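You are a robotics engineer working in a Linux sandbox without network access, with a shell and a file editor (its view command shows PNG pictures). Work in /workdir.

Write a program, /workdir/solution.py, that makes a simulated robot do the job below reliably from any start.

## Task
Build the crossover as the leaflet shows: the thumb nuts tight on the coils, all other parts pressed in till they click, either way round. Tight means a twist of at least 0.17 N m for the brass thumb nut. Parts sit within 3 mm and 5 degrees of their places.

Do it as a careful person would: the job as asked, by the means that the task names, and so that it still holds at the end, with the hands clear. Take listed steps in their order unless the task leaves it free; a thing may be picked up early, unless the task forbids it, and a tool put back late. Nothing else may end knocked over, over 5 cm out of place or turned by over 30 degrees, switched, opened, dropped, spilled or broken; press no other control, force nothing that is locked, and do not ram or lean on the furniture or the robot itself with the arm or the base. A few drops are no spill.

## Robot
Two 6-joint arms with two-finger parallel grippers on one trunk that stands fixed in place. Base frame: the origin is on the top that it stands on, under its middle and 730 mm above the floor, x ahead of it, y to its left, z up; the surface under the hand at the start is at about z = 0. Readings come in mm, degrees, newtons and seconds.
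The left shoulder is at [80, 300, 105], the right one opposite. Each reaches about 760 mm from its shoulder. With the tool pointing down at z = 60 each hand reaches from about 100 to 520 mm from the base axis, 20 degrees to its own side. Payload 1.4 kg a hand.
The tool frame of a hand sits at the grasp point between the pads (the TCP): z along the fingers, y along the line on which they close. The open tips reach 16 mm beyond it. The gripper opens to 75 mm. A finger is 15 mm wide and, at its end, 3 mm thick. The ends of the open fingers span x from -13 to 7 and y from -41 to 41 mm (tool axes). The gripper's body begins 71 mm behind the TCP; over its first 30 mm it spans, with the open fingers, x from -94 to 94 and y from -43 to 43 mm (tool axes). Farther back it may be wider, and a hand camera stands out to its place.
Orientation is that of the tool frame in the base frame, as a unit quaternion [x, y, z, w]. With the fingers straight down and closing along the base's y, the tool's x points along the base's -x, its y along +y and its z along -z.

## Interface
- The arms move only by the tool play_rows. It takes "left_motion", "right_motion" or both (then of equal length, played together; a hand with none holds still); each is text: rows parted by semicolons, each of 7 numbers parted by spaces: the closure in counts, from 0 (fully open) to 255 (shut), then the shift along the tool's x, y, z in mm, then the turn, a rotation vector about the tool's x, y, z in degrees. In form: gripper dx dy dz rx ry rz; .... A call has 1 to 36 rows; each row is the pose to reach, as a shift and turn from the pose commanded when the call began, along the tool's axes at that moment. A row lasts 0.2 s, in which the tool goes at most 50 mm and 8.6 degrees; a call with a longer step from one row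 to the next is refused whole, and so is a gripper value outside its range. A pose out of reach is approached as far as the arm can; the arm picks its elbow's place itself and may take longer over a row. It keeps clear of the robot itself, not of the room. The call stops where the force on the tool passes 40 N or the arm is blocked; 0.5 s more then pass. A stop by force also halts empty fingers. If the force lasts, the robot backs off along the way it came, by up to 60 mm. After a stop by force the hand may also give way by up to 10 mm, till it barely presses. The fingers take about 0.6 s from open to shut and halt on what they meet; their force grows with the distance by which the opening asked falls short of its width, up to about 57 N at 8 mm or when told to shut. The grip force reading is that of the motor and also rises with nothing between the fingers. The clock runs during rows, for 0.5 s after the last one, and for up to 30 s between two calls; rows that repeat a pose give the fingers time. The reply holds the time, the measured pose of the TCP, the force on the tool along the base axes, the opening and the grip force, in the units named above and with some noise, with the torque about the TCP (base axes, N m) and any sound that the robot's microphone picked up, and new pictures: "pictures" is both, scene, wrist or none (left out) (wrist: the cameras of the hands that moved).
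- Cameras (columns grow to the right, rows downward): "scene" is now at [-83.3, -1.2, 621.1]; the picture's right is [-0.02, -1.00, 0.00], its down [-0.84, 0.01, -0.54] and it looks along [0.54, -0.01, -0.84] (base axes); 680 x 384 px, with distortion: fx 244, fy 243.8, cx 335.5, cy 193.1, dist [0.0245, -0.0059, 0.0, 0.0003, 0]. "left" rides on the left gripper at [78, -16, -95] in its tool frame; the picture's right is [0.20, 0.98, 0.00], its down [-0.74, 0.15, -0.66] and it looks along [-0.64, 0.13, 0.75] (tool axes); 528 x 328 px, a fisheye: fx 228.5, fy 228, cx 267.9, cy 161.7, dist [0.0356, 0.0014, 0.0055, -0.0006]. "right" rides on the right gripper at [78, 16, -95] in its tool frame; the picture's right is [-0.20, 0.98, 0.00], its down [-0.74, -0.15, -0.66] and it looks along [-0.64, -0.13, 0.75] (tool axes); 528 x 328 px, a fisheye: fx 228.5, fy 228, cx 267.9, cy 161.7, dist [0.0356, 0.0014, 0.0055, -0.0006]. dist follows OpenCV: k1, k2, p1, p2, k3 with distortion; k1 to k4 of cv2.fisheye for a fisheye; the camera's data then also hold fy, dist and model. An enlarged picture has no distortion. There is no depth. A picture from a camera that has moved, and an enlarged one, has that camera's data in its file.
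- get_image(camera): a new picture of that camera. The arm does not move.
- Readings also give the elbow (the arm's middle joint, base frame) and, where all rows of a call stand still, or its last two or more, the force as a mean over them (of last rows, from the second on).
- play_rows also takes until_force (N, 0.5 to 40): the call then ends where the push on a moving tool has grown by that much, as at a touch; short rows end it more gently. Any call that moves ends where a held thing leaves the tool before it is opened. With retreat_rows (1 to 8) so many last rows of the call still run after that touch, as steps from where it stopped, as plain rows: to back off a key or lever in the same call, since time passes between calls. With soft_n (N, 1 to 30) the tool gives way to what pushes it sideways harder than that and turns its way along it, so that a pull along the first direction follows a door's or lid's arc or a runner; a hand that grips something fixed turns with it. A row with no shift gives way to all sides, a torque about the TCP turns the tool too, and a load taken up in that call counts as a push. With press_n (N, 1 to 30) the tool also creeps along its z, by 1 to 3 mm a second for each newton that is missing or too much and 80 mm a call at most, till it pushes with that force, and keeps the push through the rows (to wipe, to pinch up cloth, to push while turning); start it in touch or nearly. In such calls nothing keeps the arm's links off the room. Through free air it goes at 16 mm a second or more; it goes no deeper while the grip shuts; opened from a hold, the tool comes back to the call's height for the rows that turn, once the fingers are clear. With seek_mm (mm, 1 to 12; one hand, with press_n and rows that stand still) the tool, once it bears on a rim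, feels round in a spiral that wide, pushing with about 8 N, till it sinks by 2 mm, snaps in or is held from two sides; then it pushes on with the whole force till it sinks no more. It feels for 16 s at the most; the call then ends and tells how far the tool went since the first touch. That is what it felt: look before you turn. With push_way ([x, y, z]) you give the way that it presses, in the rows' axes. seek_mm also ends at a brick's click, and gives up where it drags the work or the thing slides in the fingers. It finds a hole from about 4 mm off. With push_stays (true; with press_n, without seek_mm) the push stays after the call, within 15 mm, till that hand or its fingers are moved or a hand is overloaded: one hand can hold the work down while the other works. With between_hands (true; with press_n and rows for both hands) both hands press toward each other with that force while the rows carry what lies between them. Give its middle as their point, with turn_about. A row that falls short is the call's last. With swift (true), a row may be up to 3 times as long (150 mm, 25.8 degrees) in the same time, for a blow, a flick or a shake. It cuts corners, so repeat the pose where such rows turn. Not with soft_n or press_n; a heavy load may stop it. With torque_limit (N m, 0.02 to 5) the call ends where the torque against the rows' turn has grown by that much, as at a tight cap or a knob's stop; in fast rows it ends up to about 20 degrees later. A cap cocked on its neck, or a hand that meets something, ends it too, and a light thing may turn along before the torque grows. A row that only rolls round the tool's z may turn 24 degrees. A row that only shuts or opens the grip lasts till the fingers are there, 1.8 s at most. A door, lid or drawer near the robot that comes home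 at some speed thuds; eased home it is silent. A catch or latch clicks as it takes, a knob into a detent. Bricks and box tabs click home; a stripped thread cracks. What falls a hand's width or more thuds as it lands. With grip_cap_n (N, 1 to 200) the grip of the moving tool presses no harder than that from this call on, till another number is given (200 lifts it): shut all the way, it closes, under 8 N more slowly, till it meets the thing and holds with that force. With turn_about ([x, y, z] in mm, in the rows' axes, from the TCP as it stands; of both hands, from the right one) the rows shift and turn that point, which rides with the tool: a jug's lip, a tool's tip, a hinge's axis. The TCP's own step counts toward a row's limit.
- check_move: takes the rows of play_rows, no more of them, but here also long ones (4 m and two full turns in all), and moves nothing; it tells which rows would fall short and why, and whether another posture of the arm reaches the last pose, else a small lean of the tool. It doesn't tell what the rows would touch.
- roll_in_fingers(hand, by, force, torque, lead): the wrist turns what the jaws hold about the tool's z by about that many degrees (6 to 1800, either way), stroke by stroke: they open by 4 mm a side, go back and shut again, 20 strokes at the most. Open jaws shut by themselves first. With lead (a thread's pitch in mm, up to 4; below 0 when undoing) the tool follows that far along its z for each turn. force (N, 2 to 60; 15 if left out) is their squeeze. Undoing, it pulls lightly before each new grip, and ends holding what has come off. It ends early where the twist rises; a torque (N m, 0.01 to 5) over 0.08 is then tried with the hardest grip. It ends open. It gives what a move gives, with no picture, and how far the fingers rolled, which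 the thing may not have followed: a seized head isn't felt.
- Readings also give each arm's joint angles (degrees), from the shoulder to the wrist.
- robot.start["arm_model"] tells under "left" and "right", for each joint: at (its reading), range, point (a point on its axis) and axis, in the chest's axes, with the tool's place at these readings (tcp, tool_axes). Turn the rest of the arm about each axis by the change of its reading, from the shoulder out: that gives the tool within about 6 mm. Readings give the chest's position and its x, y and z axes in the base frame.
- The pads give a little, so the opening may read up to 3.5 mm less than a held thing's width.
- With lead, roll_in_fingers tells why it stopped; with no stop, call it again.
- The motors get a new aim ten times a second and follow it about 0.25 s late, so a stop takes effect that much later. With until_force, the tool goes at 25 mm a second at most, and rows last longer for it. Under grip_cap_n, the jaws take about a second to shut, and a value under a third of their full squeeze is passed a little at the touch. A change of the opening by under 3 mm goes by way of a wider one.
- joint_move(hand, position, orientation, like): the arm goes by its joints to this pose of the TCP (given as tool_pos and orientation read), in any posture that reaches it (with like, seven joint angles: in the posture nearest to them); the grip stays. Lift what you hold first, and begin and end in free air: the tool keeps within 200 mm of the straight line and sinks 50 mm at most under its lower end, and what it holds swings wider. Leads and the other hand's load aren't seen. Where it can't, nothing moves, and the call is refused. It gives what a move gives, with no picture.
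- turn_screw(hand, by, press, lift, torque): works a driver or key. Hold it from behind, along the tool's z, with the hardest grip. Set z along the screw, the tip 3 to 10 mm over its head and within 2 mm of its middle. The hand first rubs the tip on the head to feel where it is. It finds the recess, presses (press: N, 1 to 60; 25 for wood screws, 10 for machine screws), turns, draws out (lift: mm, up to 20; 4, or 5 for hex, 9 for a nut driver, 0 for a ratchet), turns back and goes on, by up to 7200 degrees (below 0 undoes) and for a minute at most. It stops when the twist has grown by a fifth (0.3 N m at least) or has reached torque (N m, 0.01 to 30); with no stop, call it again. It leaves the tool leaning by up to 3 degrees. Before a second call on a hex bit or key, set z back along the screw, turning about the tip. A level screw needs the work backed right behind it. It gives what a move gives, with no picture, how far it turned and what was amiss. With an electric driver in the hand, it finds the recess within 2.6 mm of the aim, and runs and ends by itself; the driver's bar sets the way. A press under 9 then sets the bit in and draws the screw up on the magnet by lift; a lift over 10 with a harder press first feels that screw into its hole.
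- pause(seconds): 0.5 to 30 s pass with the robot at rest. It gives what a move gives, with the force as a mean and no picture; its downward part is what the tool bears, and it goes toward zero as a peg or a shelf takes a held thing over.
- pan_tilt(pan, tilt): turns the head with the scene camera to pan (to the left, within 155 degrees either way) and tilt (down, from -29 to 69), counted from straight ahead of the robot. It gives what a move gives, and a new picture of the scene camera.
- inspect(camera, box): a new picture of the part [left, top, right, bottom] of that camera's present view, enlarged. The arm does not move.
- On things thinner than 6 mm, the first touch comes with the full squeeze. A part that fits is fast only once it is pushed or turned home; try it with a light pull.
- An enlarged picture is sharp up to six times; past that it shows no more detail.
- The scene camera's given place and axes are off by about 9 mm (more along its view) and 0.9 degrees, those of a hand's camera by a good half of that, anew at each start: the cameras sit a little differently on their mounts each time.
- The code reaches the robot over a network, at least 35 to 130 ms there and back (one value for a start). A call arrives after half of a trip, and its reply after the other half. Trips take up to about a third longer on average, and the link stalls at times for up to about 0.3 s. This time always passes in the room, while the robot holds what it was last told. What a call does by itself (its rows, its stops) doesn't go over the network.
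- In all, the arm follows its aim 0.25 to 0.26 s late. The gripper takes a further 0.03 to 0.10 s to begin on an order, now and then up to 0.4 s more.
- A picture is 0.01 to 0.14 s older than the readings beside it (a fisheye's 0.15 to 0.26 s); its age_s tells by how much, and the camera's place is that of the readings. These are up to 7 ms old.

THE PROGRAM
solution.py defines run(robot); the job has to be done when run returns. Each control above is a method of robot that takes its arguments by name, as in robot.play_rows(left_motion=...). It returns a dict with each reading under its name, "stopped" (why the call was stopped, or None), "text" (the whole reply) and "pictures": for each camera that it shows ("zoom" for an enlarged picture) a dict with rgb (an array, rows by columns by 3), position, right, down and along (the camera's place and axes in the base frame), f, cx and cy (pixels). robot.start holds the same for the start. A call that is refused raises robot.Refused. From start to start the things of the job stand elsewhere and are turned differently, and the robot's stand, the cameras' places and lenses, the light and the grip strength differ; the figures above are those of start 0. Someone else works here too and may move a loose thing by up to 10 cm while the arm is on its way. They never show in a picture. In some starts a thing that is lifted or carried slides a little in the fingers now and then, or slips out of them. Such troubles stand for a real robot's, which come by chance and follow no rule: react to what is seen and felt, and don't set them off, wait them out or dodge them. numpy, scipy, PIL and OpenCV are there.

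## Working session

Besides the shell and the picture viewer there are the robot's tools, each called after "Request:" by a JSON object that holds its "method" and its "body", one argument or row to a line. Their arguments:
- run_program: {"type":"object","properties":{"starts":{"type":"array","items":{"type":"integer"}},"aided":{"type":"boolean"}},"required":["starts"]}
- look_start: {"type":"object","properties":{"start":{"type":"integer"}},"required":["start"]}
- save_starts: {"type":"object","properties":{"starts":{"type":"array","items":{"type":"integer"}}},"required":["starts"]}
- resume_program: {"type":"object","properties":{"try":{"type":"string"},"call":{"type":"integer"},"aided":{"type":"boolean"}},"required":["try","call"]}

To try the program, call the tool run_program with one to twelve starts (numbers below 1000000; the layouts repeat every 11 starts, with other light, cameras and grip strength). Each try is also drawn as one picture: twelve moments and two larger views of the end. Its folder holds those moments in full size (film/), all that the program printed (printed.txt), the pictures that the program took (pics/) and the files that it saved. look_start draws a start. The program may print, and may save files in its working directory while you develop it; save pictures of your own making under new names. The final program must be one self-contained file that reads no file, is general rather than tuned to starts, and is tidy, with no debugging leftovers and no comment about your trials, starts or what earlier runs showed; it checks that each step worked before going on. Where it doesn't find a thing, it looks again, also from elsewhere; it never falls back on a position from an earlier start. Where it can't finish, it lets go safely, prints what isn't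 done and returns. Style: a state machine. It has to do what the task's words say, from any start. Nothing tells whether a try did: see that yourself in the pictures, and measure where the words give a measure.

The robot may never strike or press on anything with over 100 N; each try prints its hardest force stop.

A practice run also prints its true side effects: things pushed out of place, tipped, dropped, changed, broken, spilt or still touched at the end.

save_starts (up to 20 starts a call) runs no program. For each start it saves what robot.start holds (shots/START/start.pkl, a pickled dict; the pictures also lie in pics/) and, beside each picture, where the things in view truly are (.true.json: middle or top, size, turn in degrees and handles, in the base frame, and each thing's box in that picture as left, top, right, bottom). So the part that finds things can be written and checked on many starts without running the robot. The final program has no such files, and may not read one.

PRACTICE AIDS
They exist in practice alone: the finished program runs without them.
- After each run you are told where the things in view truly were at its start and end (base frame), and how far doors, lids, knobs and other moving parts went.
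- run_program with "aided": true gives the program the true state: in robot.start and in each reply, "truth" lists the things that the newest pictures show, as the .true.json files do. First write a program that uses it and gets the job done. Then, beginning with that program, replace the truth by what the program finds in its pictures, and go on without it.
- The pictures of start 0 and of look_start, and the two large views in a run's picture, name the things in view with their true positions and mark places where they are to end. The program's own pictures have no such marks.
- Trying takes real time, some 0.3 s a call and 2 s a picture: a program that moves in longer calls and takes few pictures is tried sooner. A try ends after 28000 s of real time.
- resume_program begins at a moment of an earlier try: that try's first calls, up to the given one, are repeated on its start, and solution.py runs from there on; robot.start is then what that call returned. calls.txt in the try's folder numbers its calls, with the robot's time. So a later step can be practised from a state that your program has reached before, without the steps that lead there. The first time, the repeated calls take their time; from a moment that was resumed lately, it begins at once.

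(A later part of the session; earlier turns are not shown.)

View /workdir/v/m.png

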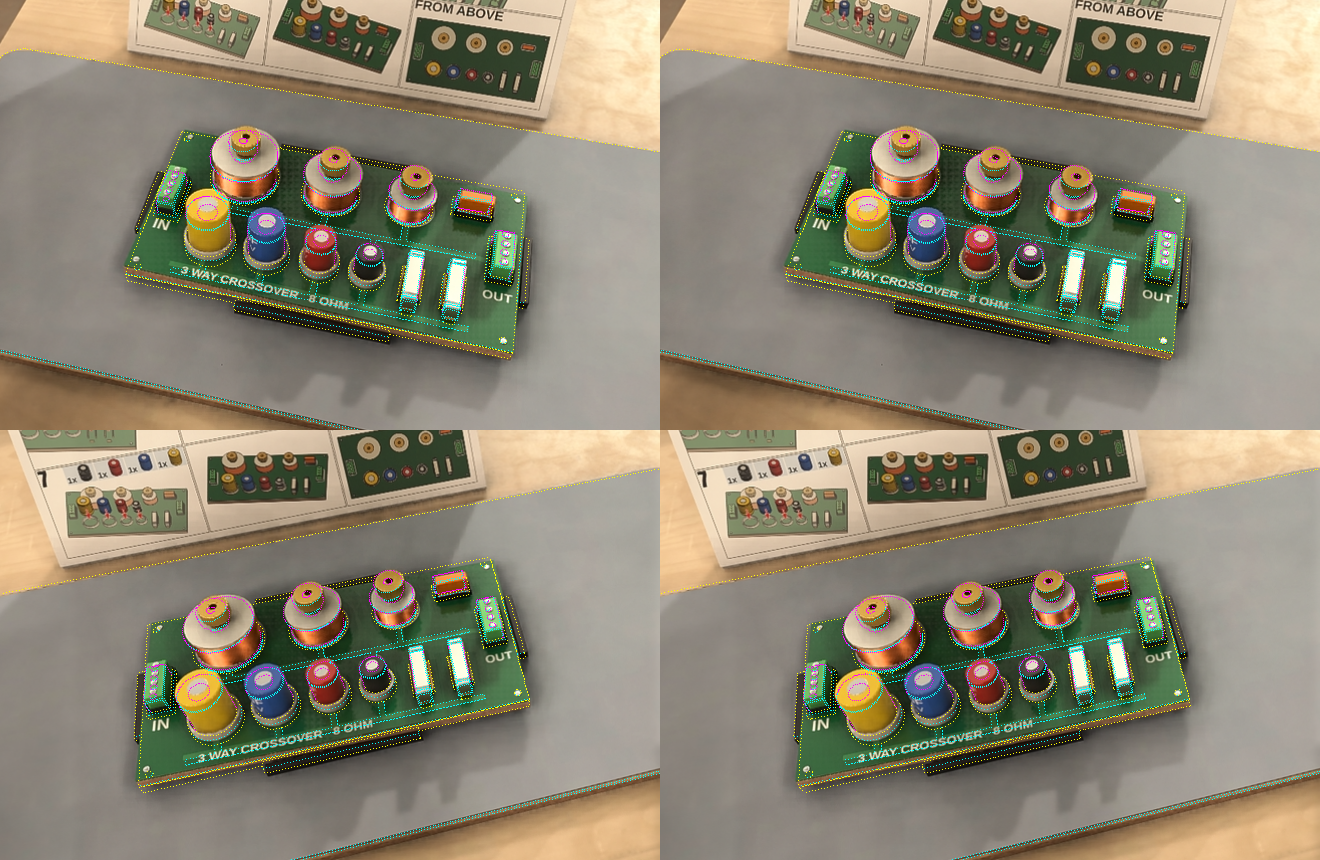

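```bash
cd /workdir && wc -l src/* && cat src/i_head.py
```

```text
   208 src/a_geometry.py
   128 src/b_solids.py
   265 src/c_things.py
   249 src/d_vision.py
   229 src/e_finding.py
    89 src/f_room.py
   280 src/g_arm.py
   156 src/h_planner.py
    69 src/i_head.py
   747 src/j_job.py
  2420 total


# ----------------------------------------------------------------------------
# The scene camera, which finds the board and gives the overview of the table.
# ----------------------------------------------------------------------------

class Head:
    GAZES = [(0, 48), (14, 52), (-14, 52)]

    def __init__(self, robot):
        self.robot = robot
        self.base = None  # the robot's base in the board's frame

    def overview(self, gaze):
        """A sharp picture of the whole table, with the camera placed by the board and the mat."""
        pan, tilt = self.GAZES[gaze % len(self.GAZES)]
        picture = self.robot.pan_tilt(pan=pan, tilt=tilt)["pictures"]["scene"]
        base = self._green_patch(View(picture, camera_pose(picture))) if self.base is None else self.base
        self.wide = View(picture, base @ camera_pose(picture))
        corners = self.wide.project(lattice((-245, -435, TABLE_TOP), (255, 395, 22), 1000))
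        low, high = corners.min(0), corners.max(0)
        size = ((high - low)[1] / 2 + 4) * self.wide.size / self.wide.size[1]
        tiles = [self._enlarged((low + high) / 2 + (size - 4) * (column, row), size)
                 for row in (-0.5, 0.5) for column in (-1, 0, 1)]
        view = View(mosaic(tiles), self.wide.pose)
        table = [Body(TABLE, np.eye(4))]
        guess = search_pose(view, [spin(z=angle) for angle in (-3, 0, 3)], BOARD, [Body(MAT, np.eye(4))], 66, 3, 14)
        fit = fit_pose(view, Body(BOARD + MAT, guess), table, information(20, 1.5), (3, 3, 2, 1), 9)
        log('  overview', round(fit.support, 2), step_of(fit.pose))  #DEV
        if fit.support < 0.55:
            raise Trouble("the board does not show in the scene picture")
        view.pose = inverse(fit.pose) @ view.pose
        if self.base is None:
            ray = View(picture, camera_pose(picture)).rays(self.wide.project(fit.pose[:3, 3]))
            middle = picture["position"] + ray * (-TABLE_TOP - picture["position"][2]) / ray[2]
            self.base = inverse(shift(*middle) @ spin(z=turn_vector(inverse(base) @ fit.pose)[2]))
        self.wide.pose = view.pose
        view.light = view.light_on_mat([Body(BOARD + GROUND, np.eye(4))])
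        return view

    def _enlarged(self, middle, size):
        middle = np.clip(middle, size / 2, self.wide.size - size / 2)
        box = [int(edge) for edge in (*(middle - size / 2), *(middle + size / 2))]
        return self.robot.inspect(camera="scene", box=box)["pictures"]["zoom"]

    @staticmethod
    def _green_patch(view):
        """The base's pose as judged from the largest patch of the board's green."""
        green = likelihoods(view.colours.reshape(-1, 3)).argmax(1)
        green = np.isin(green, [MATERIALS.index(name) for name in ("board", "trace", "green")]).reshape(view.size[::-1])
        rays = view.rays(pixel_grid((0, 0), view.size, 1))
        patches, count = ndimage.label(ndimage.binary_closing(green & (rays[..., 2] < -0.4)))
        if not count:
            raise Trouble("the board does not show in the scene picture")
        rays = rays[patches == np.bincount(patches[patches > 0]).argmax()]
        points = view.eye + rays * (-TABLE_TOP - view.eye[2]) / rays[:, 2:]
        middle, sides, angle = cv2.minAreaRect(points[:, :2].astype(np.float32))
        return inverse(shift(*middle, -TABLE_TOP) @ spin(z=wrap(angle + 90 * (sides[0] > sides[1]), 180)))

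    def leaflet(self):
        """The leaflet, which stands behind the mat."""
        picture = self._enlarged(self.wide.project((283, -25, 107)), self.wide.f * self.wide.size / self.wide.size[0])
        view, ground = View(picture, self.wide.pose), [Body(GROUND, np.eye(4))]
        guesses = [shift(205, y, TABLE_TOP) @ spin(z=angle) for y in (-45, 45) for angle in (-4, 0, 4)]
        guess = search_pose(view, guesses, LEAFLET, ground, 50, 2)
        guess = view.slide(guess, 0, TABLE_TOP)
        fit = fit_pose(view, Body(LEAFLET, guess), ground, information((30, 30, 0.1), (0.05, 0.05, 5)), (3, 3, 2, 1))
        log('  leaflet', round(fit.support, 2), step_of(fit.pose))  #DEV
        return Body(LEAFLET, fit.pose)
```

```bash
cd /workdir && cat tov.py && cat src/j_job.py
```

```text
from lib2 import *
import lib2, json
def pic(run,n,name):
    d=json.load(open(f'/workdir/runs/{run}/pics/{n:03d}_{name}.json')); d['rgb']=cv2.imread(f'/workdir/runs/{run}/pics/{n:03d}_{name}.png')[:,:,::-1]; return d
class Replay:
    Refused=KeyError
    def __init__(s,run): s.run=run; s.start=pickle.load(open('/workdir/shots/0/start.pkl','rb')); s.ns=sorted(int(os.path.basename(f).split('_')[0]) for f in glob.glob(f'/workdir/runs/{run}/pics/*_scene.png'))[1:]
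    def pan_tilt(s,pan,tilt): s.n=s.at; return dict(pictures=dict(scene=pic(s.run,s.n,'scene')))
    def inspect(s,camera,box): s.n+=1; return dict(pictures=dict(zoom=pic(s.run,s.n,'zoom')))
lib2.log=print; lib2.keep=lambda *a:None
if __name__=='__main__':
    run=sys.argv[1]; R=Replay(run); H=Head(R); ims=[]
    FIT=[Part(p.kind,p.pose) for p in PLACES]
    for n in R.ns[:int(sys.argv[2])]:
        R.at=n; print(n)
        try: v=H.overview(0)
        except Trouble as e: print(e); continue
        if n>6:
            im=draw(v,Body(BOARD+MAT,np.eye(4)),FIT,3,col=(0,255,255))
            for p in FIT: im=draw(v,p,[q for q in FIT if q is not p]+[Body(BOARD+MAT,np.eye(4))],2,im=im)
            c=v.project(np.zeros(3)).astype(int); ims.append(im[max(c[1]-230,0):c[1]+200,max(c[0]-330,0):c[0]+330])
    mont(ims[:4],2,'/workdir/v/m.png')


# ----------------------------------------------------------------------------
# The job. Each state does one step, checks it and returns the next state.
# ----------------------------------------------------------------------------

def raised(tool, height):
    """The tool drawn back upwards within the plane of its fingers."""
    return shift(*(height * unit(Z - tool[2, 1] * tool[:3, 1]))) @ tool


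class Job:
    MOST_FAILURES = 10
    NUT_PITCH, NUT_TURNS, NUT_OPENING = 1.0, 6.0, 42.0
    NUT_BEARS, NUT_TIGHT = 0.14, 0.32  # twists in N m

    def __init__(self, robot):
        self.robot = robot
        self.head = Head(robot)
        self.arms = [Arm(robot, hand) for hand in HANDS]
        self.fixed = [Body(BOARD, np.eye(4)), Body(GROUND, np.eye(4))]
        self.room = self.planner = None
        self.trunk, self.phantoms = [], []  # phantoms: parts that a closer look did not bear out
        self.loose, self.fitted, self.slack = [], {}, None  # slack: the place of a nut that is yet to be tightened
        self.part = self.place = self.move = None
        self.held = None  # the held part's pose in the tool
        self.engaged = self.level = False  # whether that part is in its socket, and whether it lay level there
        self.counts, self.failed_grasps, self.misses = Counter(), [], []

    def run(self):
        state = self.survey
        while state:
            log(f'[{state.__name__}]', clock(self))  #DEV
            try:
                state = state()
            except (Trouble, self.robot.Refused) as trouble:
                print(f"{state.__name__}: {trouble}")
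                log('TROUBLE', trouble)  #DEV
                state = self.after_trouble(state)
        for place in self.todo:
            print(f"Not done: the {place.kind.name} at {place.at} is not fitted.")
        if self.slack:
            print(f"Not done: the thumb nut at {self.slack.at} is not tight.")

    def after_trouble(self, state):
        if state == self.let_go:
            return None
        if state == self.stop:
            return self.let_go
        return self.stop if self.count("failures") > self.MOST_FAILURES else self.recover

    def count(self, name):
        self.counts[name] += 1
        return self.counts[name]

    @property
    def todo(self):
        return [place for place in PLACES if place not in self.fitted]

    @property
    def arm(self):
        return self.move.arm

    def others(self):
        """All parts but the one at hand."""
        return [part for part in (*self.loose, *self.fitted.values()) if part is not self.part]

    def give_way(self, arm):
        for other in self.arms:
            if other is not arm:
                other.park(self.room)

    def travel(self, arm, tool, opening):
        self.give_way(arm)
        load = np.zeros((0, 3)) if self.held is None else apply(self.held, self.part.kind.points)
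        arm.calibration.residual = np.eye(4)
        arm.travel(arm.calibration.joints(tool), self.room, np.vstack([arm.points(opening), load]))

    # -- Seeing with a hand's camera -------------------------------------------

    @staticmethod
    def hand_in(arm, view):
        return Body(finger_solids(arm.opening) + PALM, view.pose @ inverse(arm.calibration.mount))

    def surroundings(self, arm, view):
        """What a hand's camera may see besides the board: the ground, the hand and the parts."""
        hand = self.hand_in(arm, view)
        bodies = [*self.fixed[1:], hand, *self.others()]
        if self.part:
            bodies.append(self.part if self.held is None else Body(self.part.solids, hand.pose @ self.held))
        return bodies

    def register(self, arm, view, guess, prior, stages):
        """Correct the pose of a hand's camera by the board's edges."""
        view.pose = inverse(guess) @ view.pose
        for steps in stages:
            fit = fit_pose(view, self.fixed[0], self.surroundings(arm, view), prior, steps, 6)
            view.pose = inverse(fit.pose) @ view.pose
        log('  register', round(fit.support, 2), round(fit.evidence), difference(view.pose, arm.camera, arm.tool[:3, 3]))  #DEV
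        keep('board', view, self.fixed[0], self.surroundings(arm, view), fit.support)  #DEV
        return fit.support > 0.47

    def sight_board(self, arm, point):
        """Take a picture of the board round a point and take out what is left of the arm's error there."""
        for radius, reach in ((62, 4.5), (110, 14)):
            view = arm.look(point, radius)
            guess = search_pose(view, [np.eye(4)], BOARD, self.surroundings(arm, view), reach * view.scale(point), 2.5)
            if self.register(arm, view, guess, information(2.5, 0.35, about=point), ((2.5, 1.5), (1.0,))):
                arm.calibration.residual = view.pose @ inverse(arm.camera) @ arm.calibration.residual
                return view
        raise Trouble("the board does not show in the hand's picture")

    def doubt(self, part):
        """What speaks against a part: that it lies in the robot's trunk, or where it was sought in vain."""
        if any(body.distance(part.position) < 15 for body in self.trunk):
            return 2.0
        return 0.25 * sum(norm(other.position - part.position) < 15
                          for other in self.phantoms if other.kind is part.kind)

    def sight_part(self, arm, kind, point, radius, least=0.75):
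        """The loose part of this kind that a hand's camera shows near a point, if any."""
        view = arm.look(point, radius)
        scenery = [*self.fixed, self.hand_in(arm, view), *self.others()]
        finder = Finder(view, scenery, point, 1.5)
        spots = finder.spots(kind)
        found = finder.best(kind, [point, *spots[norm((spots - point)[:, :2]) < radius][:2]], least)
        keep('look', view, found[0] if found else None, scenery, bool(found))  #DEV
        for part in found:
            grounded = finder.settle(kind, part.pose, self.fixed)
            log('  size cue', kind.name, (part.pose - grounded)[:3, 3])  #DEV
            part.pose = blend(part.pose, grounded, 2.4 / max(norm((grounded - part.pose)[:3, 3]), 6))
            return part

    def sight_near(self, arm, view, expected, sway):
        """Fit the part at hand where it is expected or, if that is clearly better, slid or turned in the fingers."""
        kind, centre = self.part.kind, expected[:3, 3]
        tool = view.pose @ inverse(arm.calibration.mount)
        others = near(view, [*self.fixed, *self.others(), Body(finger_solids(arm.opening), tool)],
                      centre, 2.5 * kind.bound)
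        scale = view.scale(centre)
        steps = np.maximum(scale * np.array([0.7, 0.45, 0.25, 0.15]), 0.8)

        def fit(pitches, spread):
            guesses = [nudge(expected, np.r_[0, 0, 0, pitch * tool[:3, 1]], centre) for pitch in pitches]
            start = search_pose(view, guesses or [expected], kind.solids, others,
                                11 * scale * bool(guesses), 0.6 * scale, 1.5 * scale)
            prior = information(1.0, spread, tool[:3, :3])
            return fit_part(view, kind, start, others, prior, steps, 0.7 * scale)

        fits = [fit((), 0.05), fit((0,), 0.05), fit(range(-24, 25, 8), sway)]
        turned = norm(difference(fits[2].pose, expected, centre)[3:])
        if kind.round:  # its outline says little of its lean
            doubt = 18 if turned > 9 else np.inf
        else:
            doubt = 7 if 3 < turned < 12 else 15
        best = fits[np.argmax([fit.evidence / scale for fit in fits] - np.array([0, 5, doubt]))]
        log('  near', [f'{f.support:.2f}/{f.evidence / scale:.0f}' for f in fits], 'moved', difference(fits[0].pose, expected, centre)[:3] @ tool[:3, :3], 'turned', difference(fits[2].pose, expected, centre)[3:] @ tool[:3, :3], 'SLID' * (best is fits[1]) + 'TURNED' * (best is fits[2]))  #DEV
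        keep('held', view, Body(kind.solids, best.pose), others, best.support)  #DEV
        if best.support < 0.3:
            raise Trouble(f"the {kind.name} does not show where it should")
        return best.pose

    def sight_held(self, view, foot=None):
        """See how the held part lies in the fingers.

        Its size in the picture tells its distance only roughly. That follows better from the height of
        its foot on the ground or, in free air, from the fact that a part which slides goes straight down.
        """
        tool = view.pose @ inverse(self.arm.calibration.mount)
        expected = tool @ self.held
        seen = self.sight_near(self.arm, view, expected, (0.5, 6, 0.5))
        ray, gap = unit(seen[:3, 3] - view.eye), (seen - expected)[:3, 3]
        if foot is not None:
            seen = view.slide(seen, 0, foot + self.part.kind.below(seen))
        elif abs(gap @ ray) > 5.5 and norm(np.cross(gap, ray)) < 2 and not self.misses:
            seen = shift(*(-0.2 * ray * (gap @ ray))) @ seen
            log('  SIZE')  #DEV
        else:
            seen = self.plumb(view, seen, expected)
        log('  held', *(difference(seen, expected, expected[:3, 3]).reshape(2, 3)))  #DEV
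        self.held = inverse(tool) @ seen

    @staticmethod
    def plumb(view, seen, model):
        """A pose moved along the line of sight till it is as nearly above or below a model as can be."""
        ray, gap = seen[:3, 3] - view.eye, (model - seen)[:3, 3]
        weighted = ray * (1, 1, 0.01)
        return shift(*(ray * (gap @ weighted) / (ray @ weighted))) @ seen

    def check_grip(self, arm, width):
        if not -4 < arm.opening - width < 2:
            raise Trouble(f"the fingers are {arm.opening:.0f} mm apart on a part {width:.0f} mm wide")

    # -- Finding things --------------------------------------------------------

    def survey(self):
        """Find the loose parts with the scene camera."""
        self.part = None
        self.give_way(None)
        view = self.head.overview(self.count("surveys") - 1)
        if self.room is None:
            self.fixed.append(self.head.leaflet())
            for arm in self.arms:
                arm.calibration.base = self.head.base
            self.map_room()
        finder = Finder(view, [*self.fixed, *self.fitted.values()], np.zeros(3), 0.1, self.doubt)
        found = finder.find_all([place.kind for place in self.todo], 0.8 - 0.12 * min(self.counts["searches"], 3))
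        for part, earlier in itertools.product(found, self.loose):
            if part.kind is earlier.kind and norm(part.position - earlier.position) < 20:
                part.pose = part.kind.twin(part.pose, earlier.pose)
        self.loose = found
        log('  found', len(self.loose), 'of', len(self.todo), [(p.kind.name, p.position.round().tolist()) for p in self.loose])  #DEV
        keep('scene', view, None, [], True)  #DEV
        self.room.furnish(self.others())
        return self.calibrate

    def map_room(self):
        self.trunk = [Body(MAST, self.head.base), *(arm.pedestal for arm in self.arms)]
        self.room = Room([*self.fixed, *self.trunk, Body(FURNITURE, np.eye(4))])
        self.room.furnish(self.others())
        self.planner = Planner(self.arms, self.room)

    def viewpoints(self, arm, targets, distance):
        """Poses in free air from which a hand's camera is aimed at one of these points."""
        aim = inverse(shift(z=distance)) @ inverse(arm.calibration.mount)
        tools = np.array([shift(*target) @ spin(z=heading) @ spin(y=180 + pitch) @ spin(x=lean)
                          @ pose(arm.calibration.mount[:3, :3]) @ aim
                          for target in targets for heading in range(0, 360, 20)
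                          for pitch in (-10, 12, 34) for lean in (-20, 0, 20)])
        costs = self.planner.rate(arm, tools, FULL_OPENING, 10, least=36)
        return tools[np.isfinite(costs) & (arm.margin(tools) > 12)]

    def calibrate(self):
        """Calibrate each arm from a few widely different views of the board."""
        for arm in self.arms:
            calibration = arm.calibration
            if len(calibration.samples) >= 7:
                continue
            side = np.sign((calibration.base @ np.r_[arm.kinematics.base, 1])[1])
            tools = self.viewpoints(arm, [(x, side * y, 0) for x in (-30, 20) for y in (-40, 30, 95)], 235)
            joints = calibration.joints(tools) * (2.5, 1.5, 1.5, 1.5, 1.5, 0.7)
            chosen = [norm(joints - joints.mean(0)).argmin()]
            for _ in range(11):
                chosen.append(norm(joints[:, None] - joints[chosen]).min(1).argmax())
            chosen[1:7] = sorted(chosen[1:7], key=lambda index: joints[index, 5])
            views, mounted = [], False
            for tool in tools[chosen]:
                if len(calibration.samples) < 7:
                    self.travel(arm, tool, FULL_OPENING)
                    views.append(arm.look(apply(arm.camera, (0, -12, 235)), 160))
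                    mounted |= arm.find_mount(views)
                    self.add_sample(arm, views[-1])
            arm.light = np.median([view.light_on_mat([self.fixed[0], *self.surroundings(arm, view)])
                                   for view in views], axis=0)
            log('  values', arm.hand, step_of(calibration.mount), '\n', calibration.values)  #DEV
            if len(calibration.samples) < 7 or not mounted:
                calibration.samples = []
                raise Trouble(f"the {arm.hand} hand's camera does not show the board and the fingers")
            self.map_room()
        return self.choose

    def add_sample(self, arm, view):
        view.pose = arm.camera
        guesses = [nudge(np.eye(4), np.r_[0, 0, 0, angle * view.pose[:3, 2]], view.eye) for angle in (-4, 0, 4)]
        reach = 45 if arm.calibration.samples else 84
< truncated lines 288-462 >
... % 4 == 0:
                    raise Trouble(f"the {self.part.kind.name} keeps turning in the fingers")
                return self.carry
            change = difference(self.seat(gap), arm.tool, arm.tool[:3, 3])
            if norm(change[:3]) < 3 and norm(change[3:]) < 2:
                break
            arm.settle(self.seat(gap), 2.0, 40)
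        return self.insert

    def next_aim(self):
        """Where to try: close to the place, but away from the spots at which the part has stayed on the rim."""
        spots = lattice((-3, -3), (3, 3), 0.25)
        sight = unit((self.place.pose - self.arm.camera)[:2, 3])
        belief = np.exp(-0.5 * ((spots @ sight / 1.3) ** 2 + (spots @ (-sight[1], sight[0]) / 0.7) ** 2))
        for miss in self.misses:
            belief *= 1 - 0.8 * np.exp(-0.5 * (norm(spots - miss) / 0.7) ** 2)
        return spots[(np.exp(-0.5 * (norm(spots[:, None] - spots) / 0.9) ** 2) @ belief).argmax()]

    def insert(self):
        """Lower the part; if it stays on the rim, see where it is and try again."""
        arm, place, aim = self.arm, self.place, self.next_aim()
        if self.misses:
            arm.glide(shift(z=5) @ arm.tool, 40, free=False)
            arm.glide(self.seat(place.depth + 6, aim), 40)
        arm.glide(self.seat(place.depth - 6, aim), 20, push=place.push)
        log('  entered', round(self.height() - place.depth, 1), 'aim', aim, 'offset', self.offset(), arm.clicked)  #DEV
        depth = place.depth if arm.clicked else self.sight_depth()
        in_mouth = depth > 1.3 or (depth > -0.5 and norm(self.offset()) < 0.6)
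        if place.fixing == "click" and depth < 3 and in_mouth:
            arm.glide(self.seat(place.depth - 6, aim), 20, push=14)
            log('  nudged', round(self.height() - place.depth, 1), arm.clicked)  #DEV
            depth = place.depth if arm.clicked else self.sight_depth()
        if depth < 3:
            return self.missed
        self.engaged = True
        return self.press if place.fixing == "click" else self.lower

    def missed(self):
        """Note where the part has stayed on the rim, which also tells its height in the fingers."""
        arm, place = self.arm, self.place
        if not self.misses or self.height() > place.depth:
            part, eye = arm.tool @ self.held, arm.camera[:3, 3]
            self.held = inverse(arm.tool) @ along_ray(part, eye, part[:3, 3] - eye, place.pose[2, 3] + place.depth)
        self.misses.append(self.offset())
        self.engaged = False
        log('  MISS', self.offset())  #DEV
        if len(self.misses) > 11:
            raise Trouble(f"the {place.kind.name} does not go in")
        return self.insert

    def sight_depth(self):
        """How far the part has gone in: by the hand's height and, till the rim has been felt, by a slanting view."""
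        view, place = self.sight_place(), self.place
        sighted = (self.plumb(view, self.arm.tool @ self.held, place.pose) - place.pose)[2, 3]
        trust = 0 if self.misses else min(1 - unit(place.pose[:3, 3] - view.eye)[2] ** 2, 0.5)
        log('  depth', round(place.depth - sighted, 1), round(place.depth - self.height(), 1), 'offset', self.offset(), round(trust, 2))  #DEV
        return place.depth - trust * sighted - (1 - trust) * self.height()

    def rest(self):
        """How far above its place the part is when the hand lets go."""
        return self.NUT_TURNS * self.NUT_PITCH * (self.place.fixing == "thread")

    def lower(self):
        """Slide a coil down its stud, or a nut down to its thread, easing off where it catches."""
        for _ in range(10):
            before = self.height()
            if before < self.rest() + 1.5:
                break
            self.arm.glide(self.seat(max(self.rest(), before - 10)), 40, push=1.5)
            log('  lowered', round(self.height() - self.rest(), 1), 'offset', self.offset())  #DEV
            if self.height() > self.place.depth - 2:
                return self.missed
            if self.height() < self.rest() + 3:
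                break
            if before - self.height() < 3:
                self.arm.glide(self.seat(self.height() + 4), 40, free=False)
        return self.release

    def press(self):
        """Press the held part into its socket."""
        arm = self.arm
        if not arm.clicked:
            arm.glide(self.seat(), 25, push=14)
            log('  pressed', round(self.height(), 1), 'offset', self.offset(), arm.clicked)  #DEV
        arm.glide(self.seat(), 40, push=1.0)
        return self.release

    def release(self):
        """Let go, and see whether the part is in; if it is not, take it again, higher up, and go on."""
        arm, place, kind = self.arm, self.place, self.part.kind
        seated(self)  #DEV
        arm.grip(self.move.width + Planner.NARROW)
        self.held, self.engaged = None, False
        self.part.pose = expected = shift(z=self.rest()) @ self.move.target
        if not (arm.clicked and place.fixing == "click"):
            view = self.sight_board(arm, place.pose[:3, 3])
            seen = self.plumb(view, self.sight_near(arm, view, expected, 4), expected)
            miss = difference(kind.twin(seen, expected), expected, expected[:3, 3])
            log('  home', miss)  #DEV
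            self.level = norm(miss[3:]) < 3.5
            limit = 4.0 if place.fixing == "click" else 2.5
            if norm(miss[:3]) > limit or norm(miss[3:]) > 3 * limit:
                return self.regrip(seen)
        arm.glide(shift(z=kind.size[2] / 2 + 14) @ arm.tool, 80)
        return self.thumb if place.fixing == "click" else self.placed

    def thumb(self):
        """Press on the part's top with the fingertips, which sets it level and clicks it home."""
        arm, kind = self.arm, self.part.kind
        top = self.place.pose[:3, 3] + kind.size[2] / 2 * Z
        tool = pose(arm.goal[:3, :3], top) @ shift(z=-TIP)
        arm.grip(3)
        arm.settle(shift(z=7) @ tool, 1.2, 60)
        for force in (12, 19):
            arm.glide(tool, 25, push=force)
            log('  thumb', force, (arm.tool - tool)[:3, 3], arm.clicked)  #DEV
            if arm.clicked:
                break
        left = (arm.tool - tool)[2, 3]
        arm.glide(shift(z=20) @ tool, 60)
        if arm.clicked:
            return self.placed
        if not (kind.two_faced and self.level and left < 2.5):
            raise Trouble(f"the {kind.name} does not click")
        print(f"The {kind.name} lies in its place but does not click, so it is taken to be upside down.")
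        self.part.pose = self.part.pose @ spin(x=180)
        self.rise(arm)
        return self.choose

    def placed(self):
        """Count the part as fitted."""
        self.loose.remove(self.part)
        self.fitted[self.place], self.part = Part(self.place.kind, self.place.pose), None
        self.room.furnish(self.others())
        if self.place.fixing == "thread":
            self.slack = self.place
        return self.tighten if self.slack else self.done

    def regrip(self, seen):
        arm = self.arm
        if self.count("regrips") > 3:
            raise Trouble(f"the {self.part.kind.name} does not go home")
        tips = apply(arm.tool, (0, 0, TIP))[2] - seen[2, 3]
        arm.glide(shift(z=np.clip(self.part.kind.size[2] / 2 - 5 - tips, 0, 4)) @ arm.tool, 40)
        arm.grip(0)
        self.check_grip(arm, self.move.width)
        self.held = inverse(arm.tool) @ seen
        self.sight_place()
        arm.glide(self.seat(self.height() + 2), 40, free=False)
        self.misses = []
        return self.insert

    def tighten(self):
        """Run the nut down stroke by stroke, the last turns slowly, till the twist shows it tight."""
        place = self.place = self.slack
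        self.part = self.fitted[place]
        self.room.furnish(self.others())
        arm, tools = self.planner.stroke(place, self.NUT_OPENING)
        if arm is None:
            raise Trouble("no hand can turn the thumb nut")
        self.room.furnish([self.part, *self.others()])
        arm.closure = arm.closure_for(self.NUT_OPENING)
        self.travel(arm, shift(z=place.hover) @ tools[0], self.NUT_OPENING)
        left = self.turns_left(arm)
        sweep = (len(tools) - 1) * Planner.PITCH_STEP / 360

        def stroke(turns):
            return arm.calibration.joints(shift(z=self.NUT_PITCH * max(turns, 0)) @ tools)

        arm.settle(shift(z=self.NUT_PITCH * left) @ tools[0], 1.0, 60)
        while True:
            arm.grip(0)
            self.check_grip(arm, place.kind.size[0])
            if left - sweep > 1.0:
                arm.twist(stroke(left - 1.5))
            elif self.snug(arm, stroke(left - 1.5)):
                break
            reached = norm(stroke(left) - arm.joints).argmin()
            left -= reached * Planner.PITCH_STEP / 360
            log('  stroke', round(left, 2), 'twist', round(arm.moment[2], 2), 'at', (arm.tool @ inverse(tools[reached]) @ place.pose)[:3, 3] - place.pose[:3, 3], arm.opening)  #DEV
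            if left < -3:
                raise Trouble("the thumb nut does not get tight")
            arm.grip(self.NUT_OPENING)
            arm.twist(stroke(left)[reached::-1])
        arm.unwind()
        arm.grip(self.NUT_OPENING)
        arm.glide(shift(z=place.hover) @ arm.tool, 80)
        if self.turns_left(arm) > 2:
            raise Trouble("the thumb nut is tight before it is down")
        self.slack = self.part = None
        return self.done

    def snug(self, arm, path):
        """Turn the nut slowly along a stroke, and step by step once it bears. Tells whether it is tight."""
        at = 0
        while at < len(path) - 1:
            at += 1
            arm.twist(path[at:at + 1])
            log('  snug', at, round(arm.moment[2], 2))  #DEV
            if arm.moment[2] > self.NUT_TIGHT:
                return True
            if arm.moment[2] < self.NUT_BEARS and at < len(path) - 4:
                arm.twist(path[at + 1:-2], self.NUT_BEARS)
                at = norm(path - arm.joints).argmin()
        return False

    def turns_left(self, arm):
        """How many turns the nut is above its coil, as a picture shows."""
        home = self.place.pose
        view = self.sight_board(arm, home[:3, 3])
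        seen = self.sight_near(arm, view, shift(z=3) @ home, 2)
        log('  nut above', round((self.plumb(view, seen, home) - home)[2, 3], 1))  #DEV
        return (self.plumb(view, seen, home) - home)[2, 3] / self.NUT_PITCH

    def done(self):
        print(f"Fitted: the {self.place.kind.name} at {self.place.at}.")
        self.counts = Counter(checks=self.counts["checks"])
        self.failed_grasps, self.phantoms = [], []
        return self.choose

    # -- Troubles and the end --------------------------------------------------

    def free_hands(self):
        """Put a part that is still held back on the mat, open the fingers and lift the hands."""
        for arm in self.arms:
            if arm.parked:
                continue
            if self.held is not None and not self.engaged and arm.closure > 250 and arm.opening > 4:
                self.put_back()
                continue
            if arm.closure > 250:
                arm.unwind()
                arm.grip(arm.opening + Planner.NARROW + 2)
            self.held, self.engaged = None, False
            self.rise(arm)

    def rise(self, arm):
        """Lift a hand straight up, clear of the tallest things."""
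        height = 85 - apply(arm.tool, (0, 0, TIP))[2]
        for rise in np.arange(height, 3, -10):
            if arm.margin(raised(arm.tool, rise)) > 1:
                arm.glide(raised(arm.tool, rise), 80)
                break

    def put_back(self):
        """Lay the held part on the mat: flat if that can be, else as it is held or with the hand upright."""
        arm, kind = self.arm, self.part.kind
        self.rise(arm)
        lying = pose((arm.tool @ self.held)[:3, :3])
        rests = pose(kind.levelled(lying, 0)[:3, :3]), lying, pose(align(arm.tool[:3, 2], -Z)) @ lying
        for rest, drop in itertools.product(rests, (1, 8)):
            targets = np.array([shift(*spot, MAT_TOP + kind.below(rest) + drop) @ spin(z=angle) @ rest
                                for spot in self.planner.spots(kind, self.others()) for angle in range(0, 360, 30)])
            tools = targets @ inverse(self.held)
            costs = self.planner.rate(arm, tools, self.move.width + Planner.WIDE, Planner.LIFT, least=0.0)
            costs += np.nan_to_num(np.abs(arm.calibration.joints(tools) - arm.joints).max(-1)) / 40
            if np.isfinite(costs.min()):
                self.travel(arm, shift(z=Planner.LIFT - 10) @ tools[costs.argmin()], self.move.width)
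                return self.put(targets[costs.argmin()])
        raise Trouble(f"there is no room to put the {kind.name} down")

    def recover(self):
        """After a trouble, free the hands and look at the table afresh."""
        if self.engaged and self.arm.opening > self.move.width - 4:
            return self.release
        self.free_hands()
        return self.survey

    def verify(self):
        """With the hands clear, see that every part is in its place."""
        self.part = None
        self.give_way(None)
        view, missing = self.head.overview(self.count("checks") - 1), []
        for place, part in self.fitted.items():
            self.part = part
            others = near(view, [*self.fixed, *self.others()], part.position, 2 * part.kind.bound)
            fit = fit_pose(view, part, others, information(1.0, 0.5), (1.3, 0.8), 2.5)
            miss = norm((self.plumb(view, fit.pose, part.pose) - part.pose)[:3, 3])
            log('  verify', part.kind.name, round(fit.support, 2), round(miss, 1))  #DEV
            if fit.support < 0.35 or miss > 5:
                missing.append(place)
        keep('scene', view, None, [], True)  #DEV
        if missing and self.counts["checks"] < 3:
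            return self.verify
        for place in missing:
            del self.fitted[place]
        return self.survey if missing else self.stop

    def stop(self):
        """End with the hands empty and clear of the work."""
        self.free_hands()
        self.give_way(None)

    def let_go(self):
        """Open the fingers, low over the table, where nothing better has worked."""
        for arm in self.arms:
            if arm.closure > 250:
                if self.held is not None and not self.engaged:
                    points = np.vstack([arm.points(FULL_OPENING), apply(self.held, self.part.kind.points)])
                    drop = self.room.clearance(arm.tool[None], points)[1, 0] - 3
                    drops = [drop for drop in np.linspace(drop, 0, 8) if arm.margin(shift(z=-drop) @ arm.tool) > 1]
                    arm.glide(shift(z=-max(drops, default=0)) @ arm.tool, 60)
                arm.grip(arm.opening + Planner.WIDE)
                self.rise(arm)


def run(robot):
    Job(robot).run()
```

```bash
cd /workdir && sed -n 268,450p src/j_job.py
```

```text
            arm.calibration.add(arm.joints, arm.play, view.pose)

    def search(self):
        """Look for a missing part from elsewhere: with the head turned, then with the hands' cameras."""
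        searches, kind = self.count("searches"), self.todo[0].kind
        if searches > 4:
            print(f"There is no {kind.name} that a hand can take.")
            return self.stop
        if searches != 3:
            return self.survey
        self.part = None
        for arm, side in zip(self.arms, (1, -1)):
            for x, y in ((-160, 60), (-130, 300), (20, 320), (170, 280), (140, 80), (0, 60)):
                target = np.array([x, side * y, MAT_TOP])
                tools = self.viewpoints(arm, [target], 270)
                if len(tools):
                    arm.closure = 0.0
                    self.travel(arm, tools[self.planner.rate(arm, tools, FULL_OPENING, 10).argmin()], FULL_OPENING)
                    part = self.sight_part(arm, kind, target, 170, 0.85)
                    if part:
                        self.loose.append(part)
                        return self.choose
        return self.survey

    # -- Picking up ------------------------------------------------------------

    def plan(self, part, stay):
        self.part = part
        self.room.furnish(self.others())
        places = [place for place in self.todo if place.kind is part.kind]
        move, place = self.planner.plan(part, places, self.others(), stay, self.failed_grasps)
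        log('  plan', part.kind.name, step_of(part.pose).round(), move and f'{move.arm.hand} {move.width} {move.opening} {step_of(move.tool @ spin(y=180)).round()} cost {move.cost:.1f} {move.final} {step_of(move.target).round()}')  #DEV
        return move, place

    def choose(self):
        """Of the parts that come next in the leaflet, take one that lies on the board or else the easiest."""
        if self.slack:
            return self.tighten
        if not self.todo:
            return self.verify
        plans = [(*self.plan(part, 0.4), part) for part in self.loose if part.kind is self.todo[0].kind]
        plans = [plan for plan in plans if plan[0]]
        if not plans:
            self.phantoms += [part for part in self.loose if part.kind is self.todo[0].kind]
            return self.search
        self.move, self.place, self.part = min(
            plans, key=lambda plan: (ground_level(plan[2].position) < BOARD_TOP, plan[0].cost))
        self.counts["looks"] = self.counts["regrips"] = 0
        return self.look

    def look(self):
        """Go above the part, find it from close by and plan again."""
        arm, part = self.arm, self.part
        self.room.furnish([part, *self.others()])
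        arm.closure = arm.closure_for(self.move.opening)
        above = raised(self.move.tool, Planner.LIFT)
        self.failed_grasps.append(self.move.tool)
        self.travel(arm, above, self.move.opening)
        self.failed_grasps.pop()
        seen = (self.sight_part(arm, part.kind, part.position, part.kind.bound + 26)
                or self.sight_part(arm, part.kind, part.position, 130))
        if not seen:
            self.phantoms.append(part)
            raise Trouble(f"the {part.kind.name} is not where it was")
        log('  seen', round(seen.support, 2), round(seen.colour, 2), seen.position - part.position, 'tilt', round(part.kind.tilt(seen.pose), 1))  #DEV
        moved = norm(seen.position - part.position)
        part.pose = part.kind.twin(seen.pose, part.pose)
        looks = self.count("looks")
        move, place = self.plan(part, 1.5 * looks)
        if move is None or looks > 5:
            raise Trouble(f"there is no grasp for the {part.kind.name}")
        self.move, self.place = move, place
        alike = moved < 15 and norm(turn_vector(inverse(above) @ move.tool)) < 32
        confirmed = moved < 6 and looks > 2
        return self.grasp if move.arm is arm and (alike or confirmed) else self.look

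    def grasp(self):
        """Take the part, and see how it lies in the fingers before it leaves the ground."""
        arm, move, part = self.arm, self.move, self.part
        self.failed_grasps.append(move.tool)
        self.misses = []
        arm.closure = arm.closure_for(move.opening)
        if norm(turn_vector(inverse(arm.goal) @ move.tool)) > 6:
            self.room.furnish([part, *self.others()])
            self.travel(arm, raised(move.tool, Planner.LIFT), move.opening)
            self.room.furnish(self.others())
        arm.settle(raised(move.tool, part.kind.bound + 4), 1.5)
        arm.settle(move.tool, 1.2, 60)
        log('  down', (arm.tool - move.tool)[:3, 3])  #DEV
        gap = (arm.tool - move.tool)[:3, 3]
        if np.hypot(norm(gap[:2]), max(gap[2], 0)) > 3.5:
            raise Trouble(f"the hand does not get down to the {part.kind.name}")
        arm.grip(0)
        self.check_grip(arm, move.width)
        self.held = inverse(move.tool) @ part.pose
        self.held[[0, 2], 3] = apply(inverse(arm.tool), part.position)[[0, 2]]
        self.sight_held(arm.look(part.position, part.kind.bound + 9), part.position[2] - part.kind.below(part.pose))
        arm.glide(raised(arm.goal, Planner.LIFT))
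        self.check_grip(arm, move.width)
        return self.carry if move.final else self.set_down

    def set_down(self):
        """Leave the part on the mat for a new grasp."""
        arm, move, part = self.arm, self.move, self.part
        self.travel(arm, shift(z=Planner.LIFT - 10) @ move.target @ inverse(self.held), move.width)
        self.check_grip(arm, move.width)
        self.sight_held(arm.look(move.target[:3, 3] + (Planner.LIFT - 10) * Z, part.kind.bound + 12))
        self.put(move.target)
        self.failed_grasps.pop()
        if self.count("regrasps") > 5:
            raise Trouble(f"the {part.kind.name} does not come to lie as it should")
        return self.choose

    def put(self, target):
        """Lower the held part on to the mat and let go of it."""
        arm, tool = self.arm, target @ inverse(self.held)
        arm.settle(shift(z=6) @ tool, 2.0)
        arm.glide(shift(z=-0.5) @ tool, 25, free=False)
        arm.grip(self.move.width + Planner.WIDE)
        self.held = None
        self.part.pose = self.part.kind.levelled(target, MAT_TOP)
        arm.glide(raised(tool, Planner.LIFT))

    # -- Fitting ---------------------------------------------------------------

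    def height(self):
        """How far the held part is above its place."""
        return (self.arm.tool @ self.held)[2, 3] - self.place.pose[2, 3]

    def seat(self, height=0.0, aside=(0, 0)):
        """The tool's pose that has the held part so far above and beside its place."""
        return shift(*aside, height) @ self.move.target @ inverse(self.held)

    def offset(self):
        """How far the foot of the held part is beside its place."""
        foot = (0, 0, -np.sign(self.move.target[2, 2]) * self.part.kind.size[2] / 2)
        return (apply(self.arm.tool @ self.held, foot) - apply(self.move.target, foot))[:2]

    def sight_place(self):
        """See the board and the held part in one picture."""
        self.check_grip(self.arm, self.move.width)
        view = self.sight_board(self.arm, (self.arm.tool @ self.held)[:3, 3] - 6 * Z)
        self.sight_held(view)
        return view

    def face_place(self):
        """Turn the part's target the way that leaves the hand most room."""
        arm, move, place = self.arm, self.move, self.place
        targets = place.pose @ place.kind.symmetries
        tools = targets @ inverse(self.held)
        costs = self.planner.rate(arm, tools, move.width + Planner.NARROW, place.hover, least=-3.0, spare=2.0)
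        log('  facing', costs.min())  #DEV
        if not np.isfinite(costs.min()):
            raise Trouble(f"the {place.kind.name} can't be fitted the way it lies in the fingers")
        costs += np.nan_to_num(np.abs(arm.calibration.joints(tools) - arm.joints).max(-1)) / 150
        move.target = targets[costs.argmin()]

    def carry(self):
        """Bring the part above its place."""
        self.face_place()
        self.travel(self.arm, self.seat(self.place.hover), self.move.width)
        self.misses, self.arm.clicked = [], False
        return self.align

    def align(self):
        """Hold the part a little above its stud or socket and correct by a picture."""
        arm, gap = self.arm, self.place.depth + 6
        for _ in range(3):
            before = self.held
            self.sight_place()
            log('  offset', self.offset(), 'height', round(self.height(), 1))  #DEV
            if norm(turn_vector(inverse(before) @ self.held)) > 4:
                if self.count("turns") % 4 == 0:
                    raise Trouble(f"the {self.part.kind.name} keeps turning in the fingers")
                return self.carry
            change = difference(self.seat(gap), arm.tool, arm.tool[:3, 3])
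            if norm(change[:3]) < 3 and norm(change[3:]) < 2:
                break
            arm.settle(self.seat(gap), 2.0, 40)
        return self.insert

    def next_aim(self):
        """Where to try: close to the place, but away from the spots at which the part has stayed on the rim."""
```

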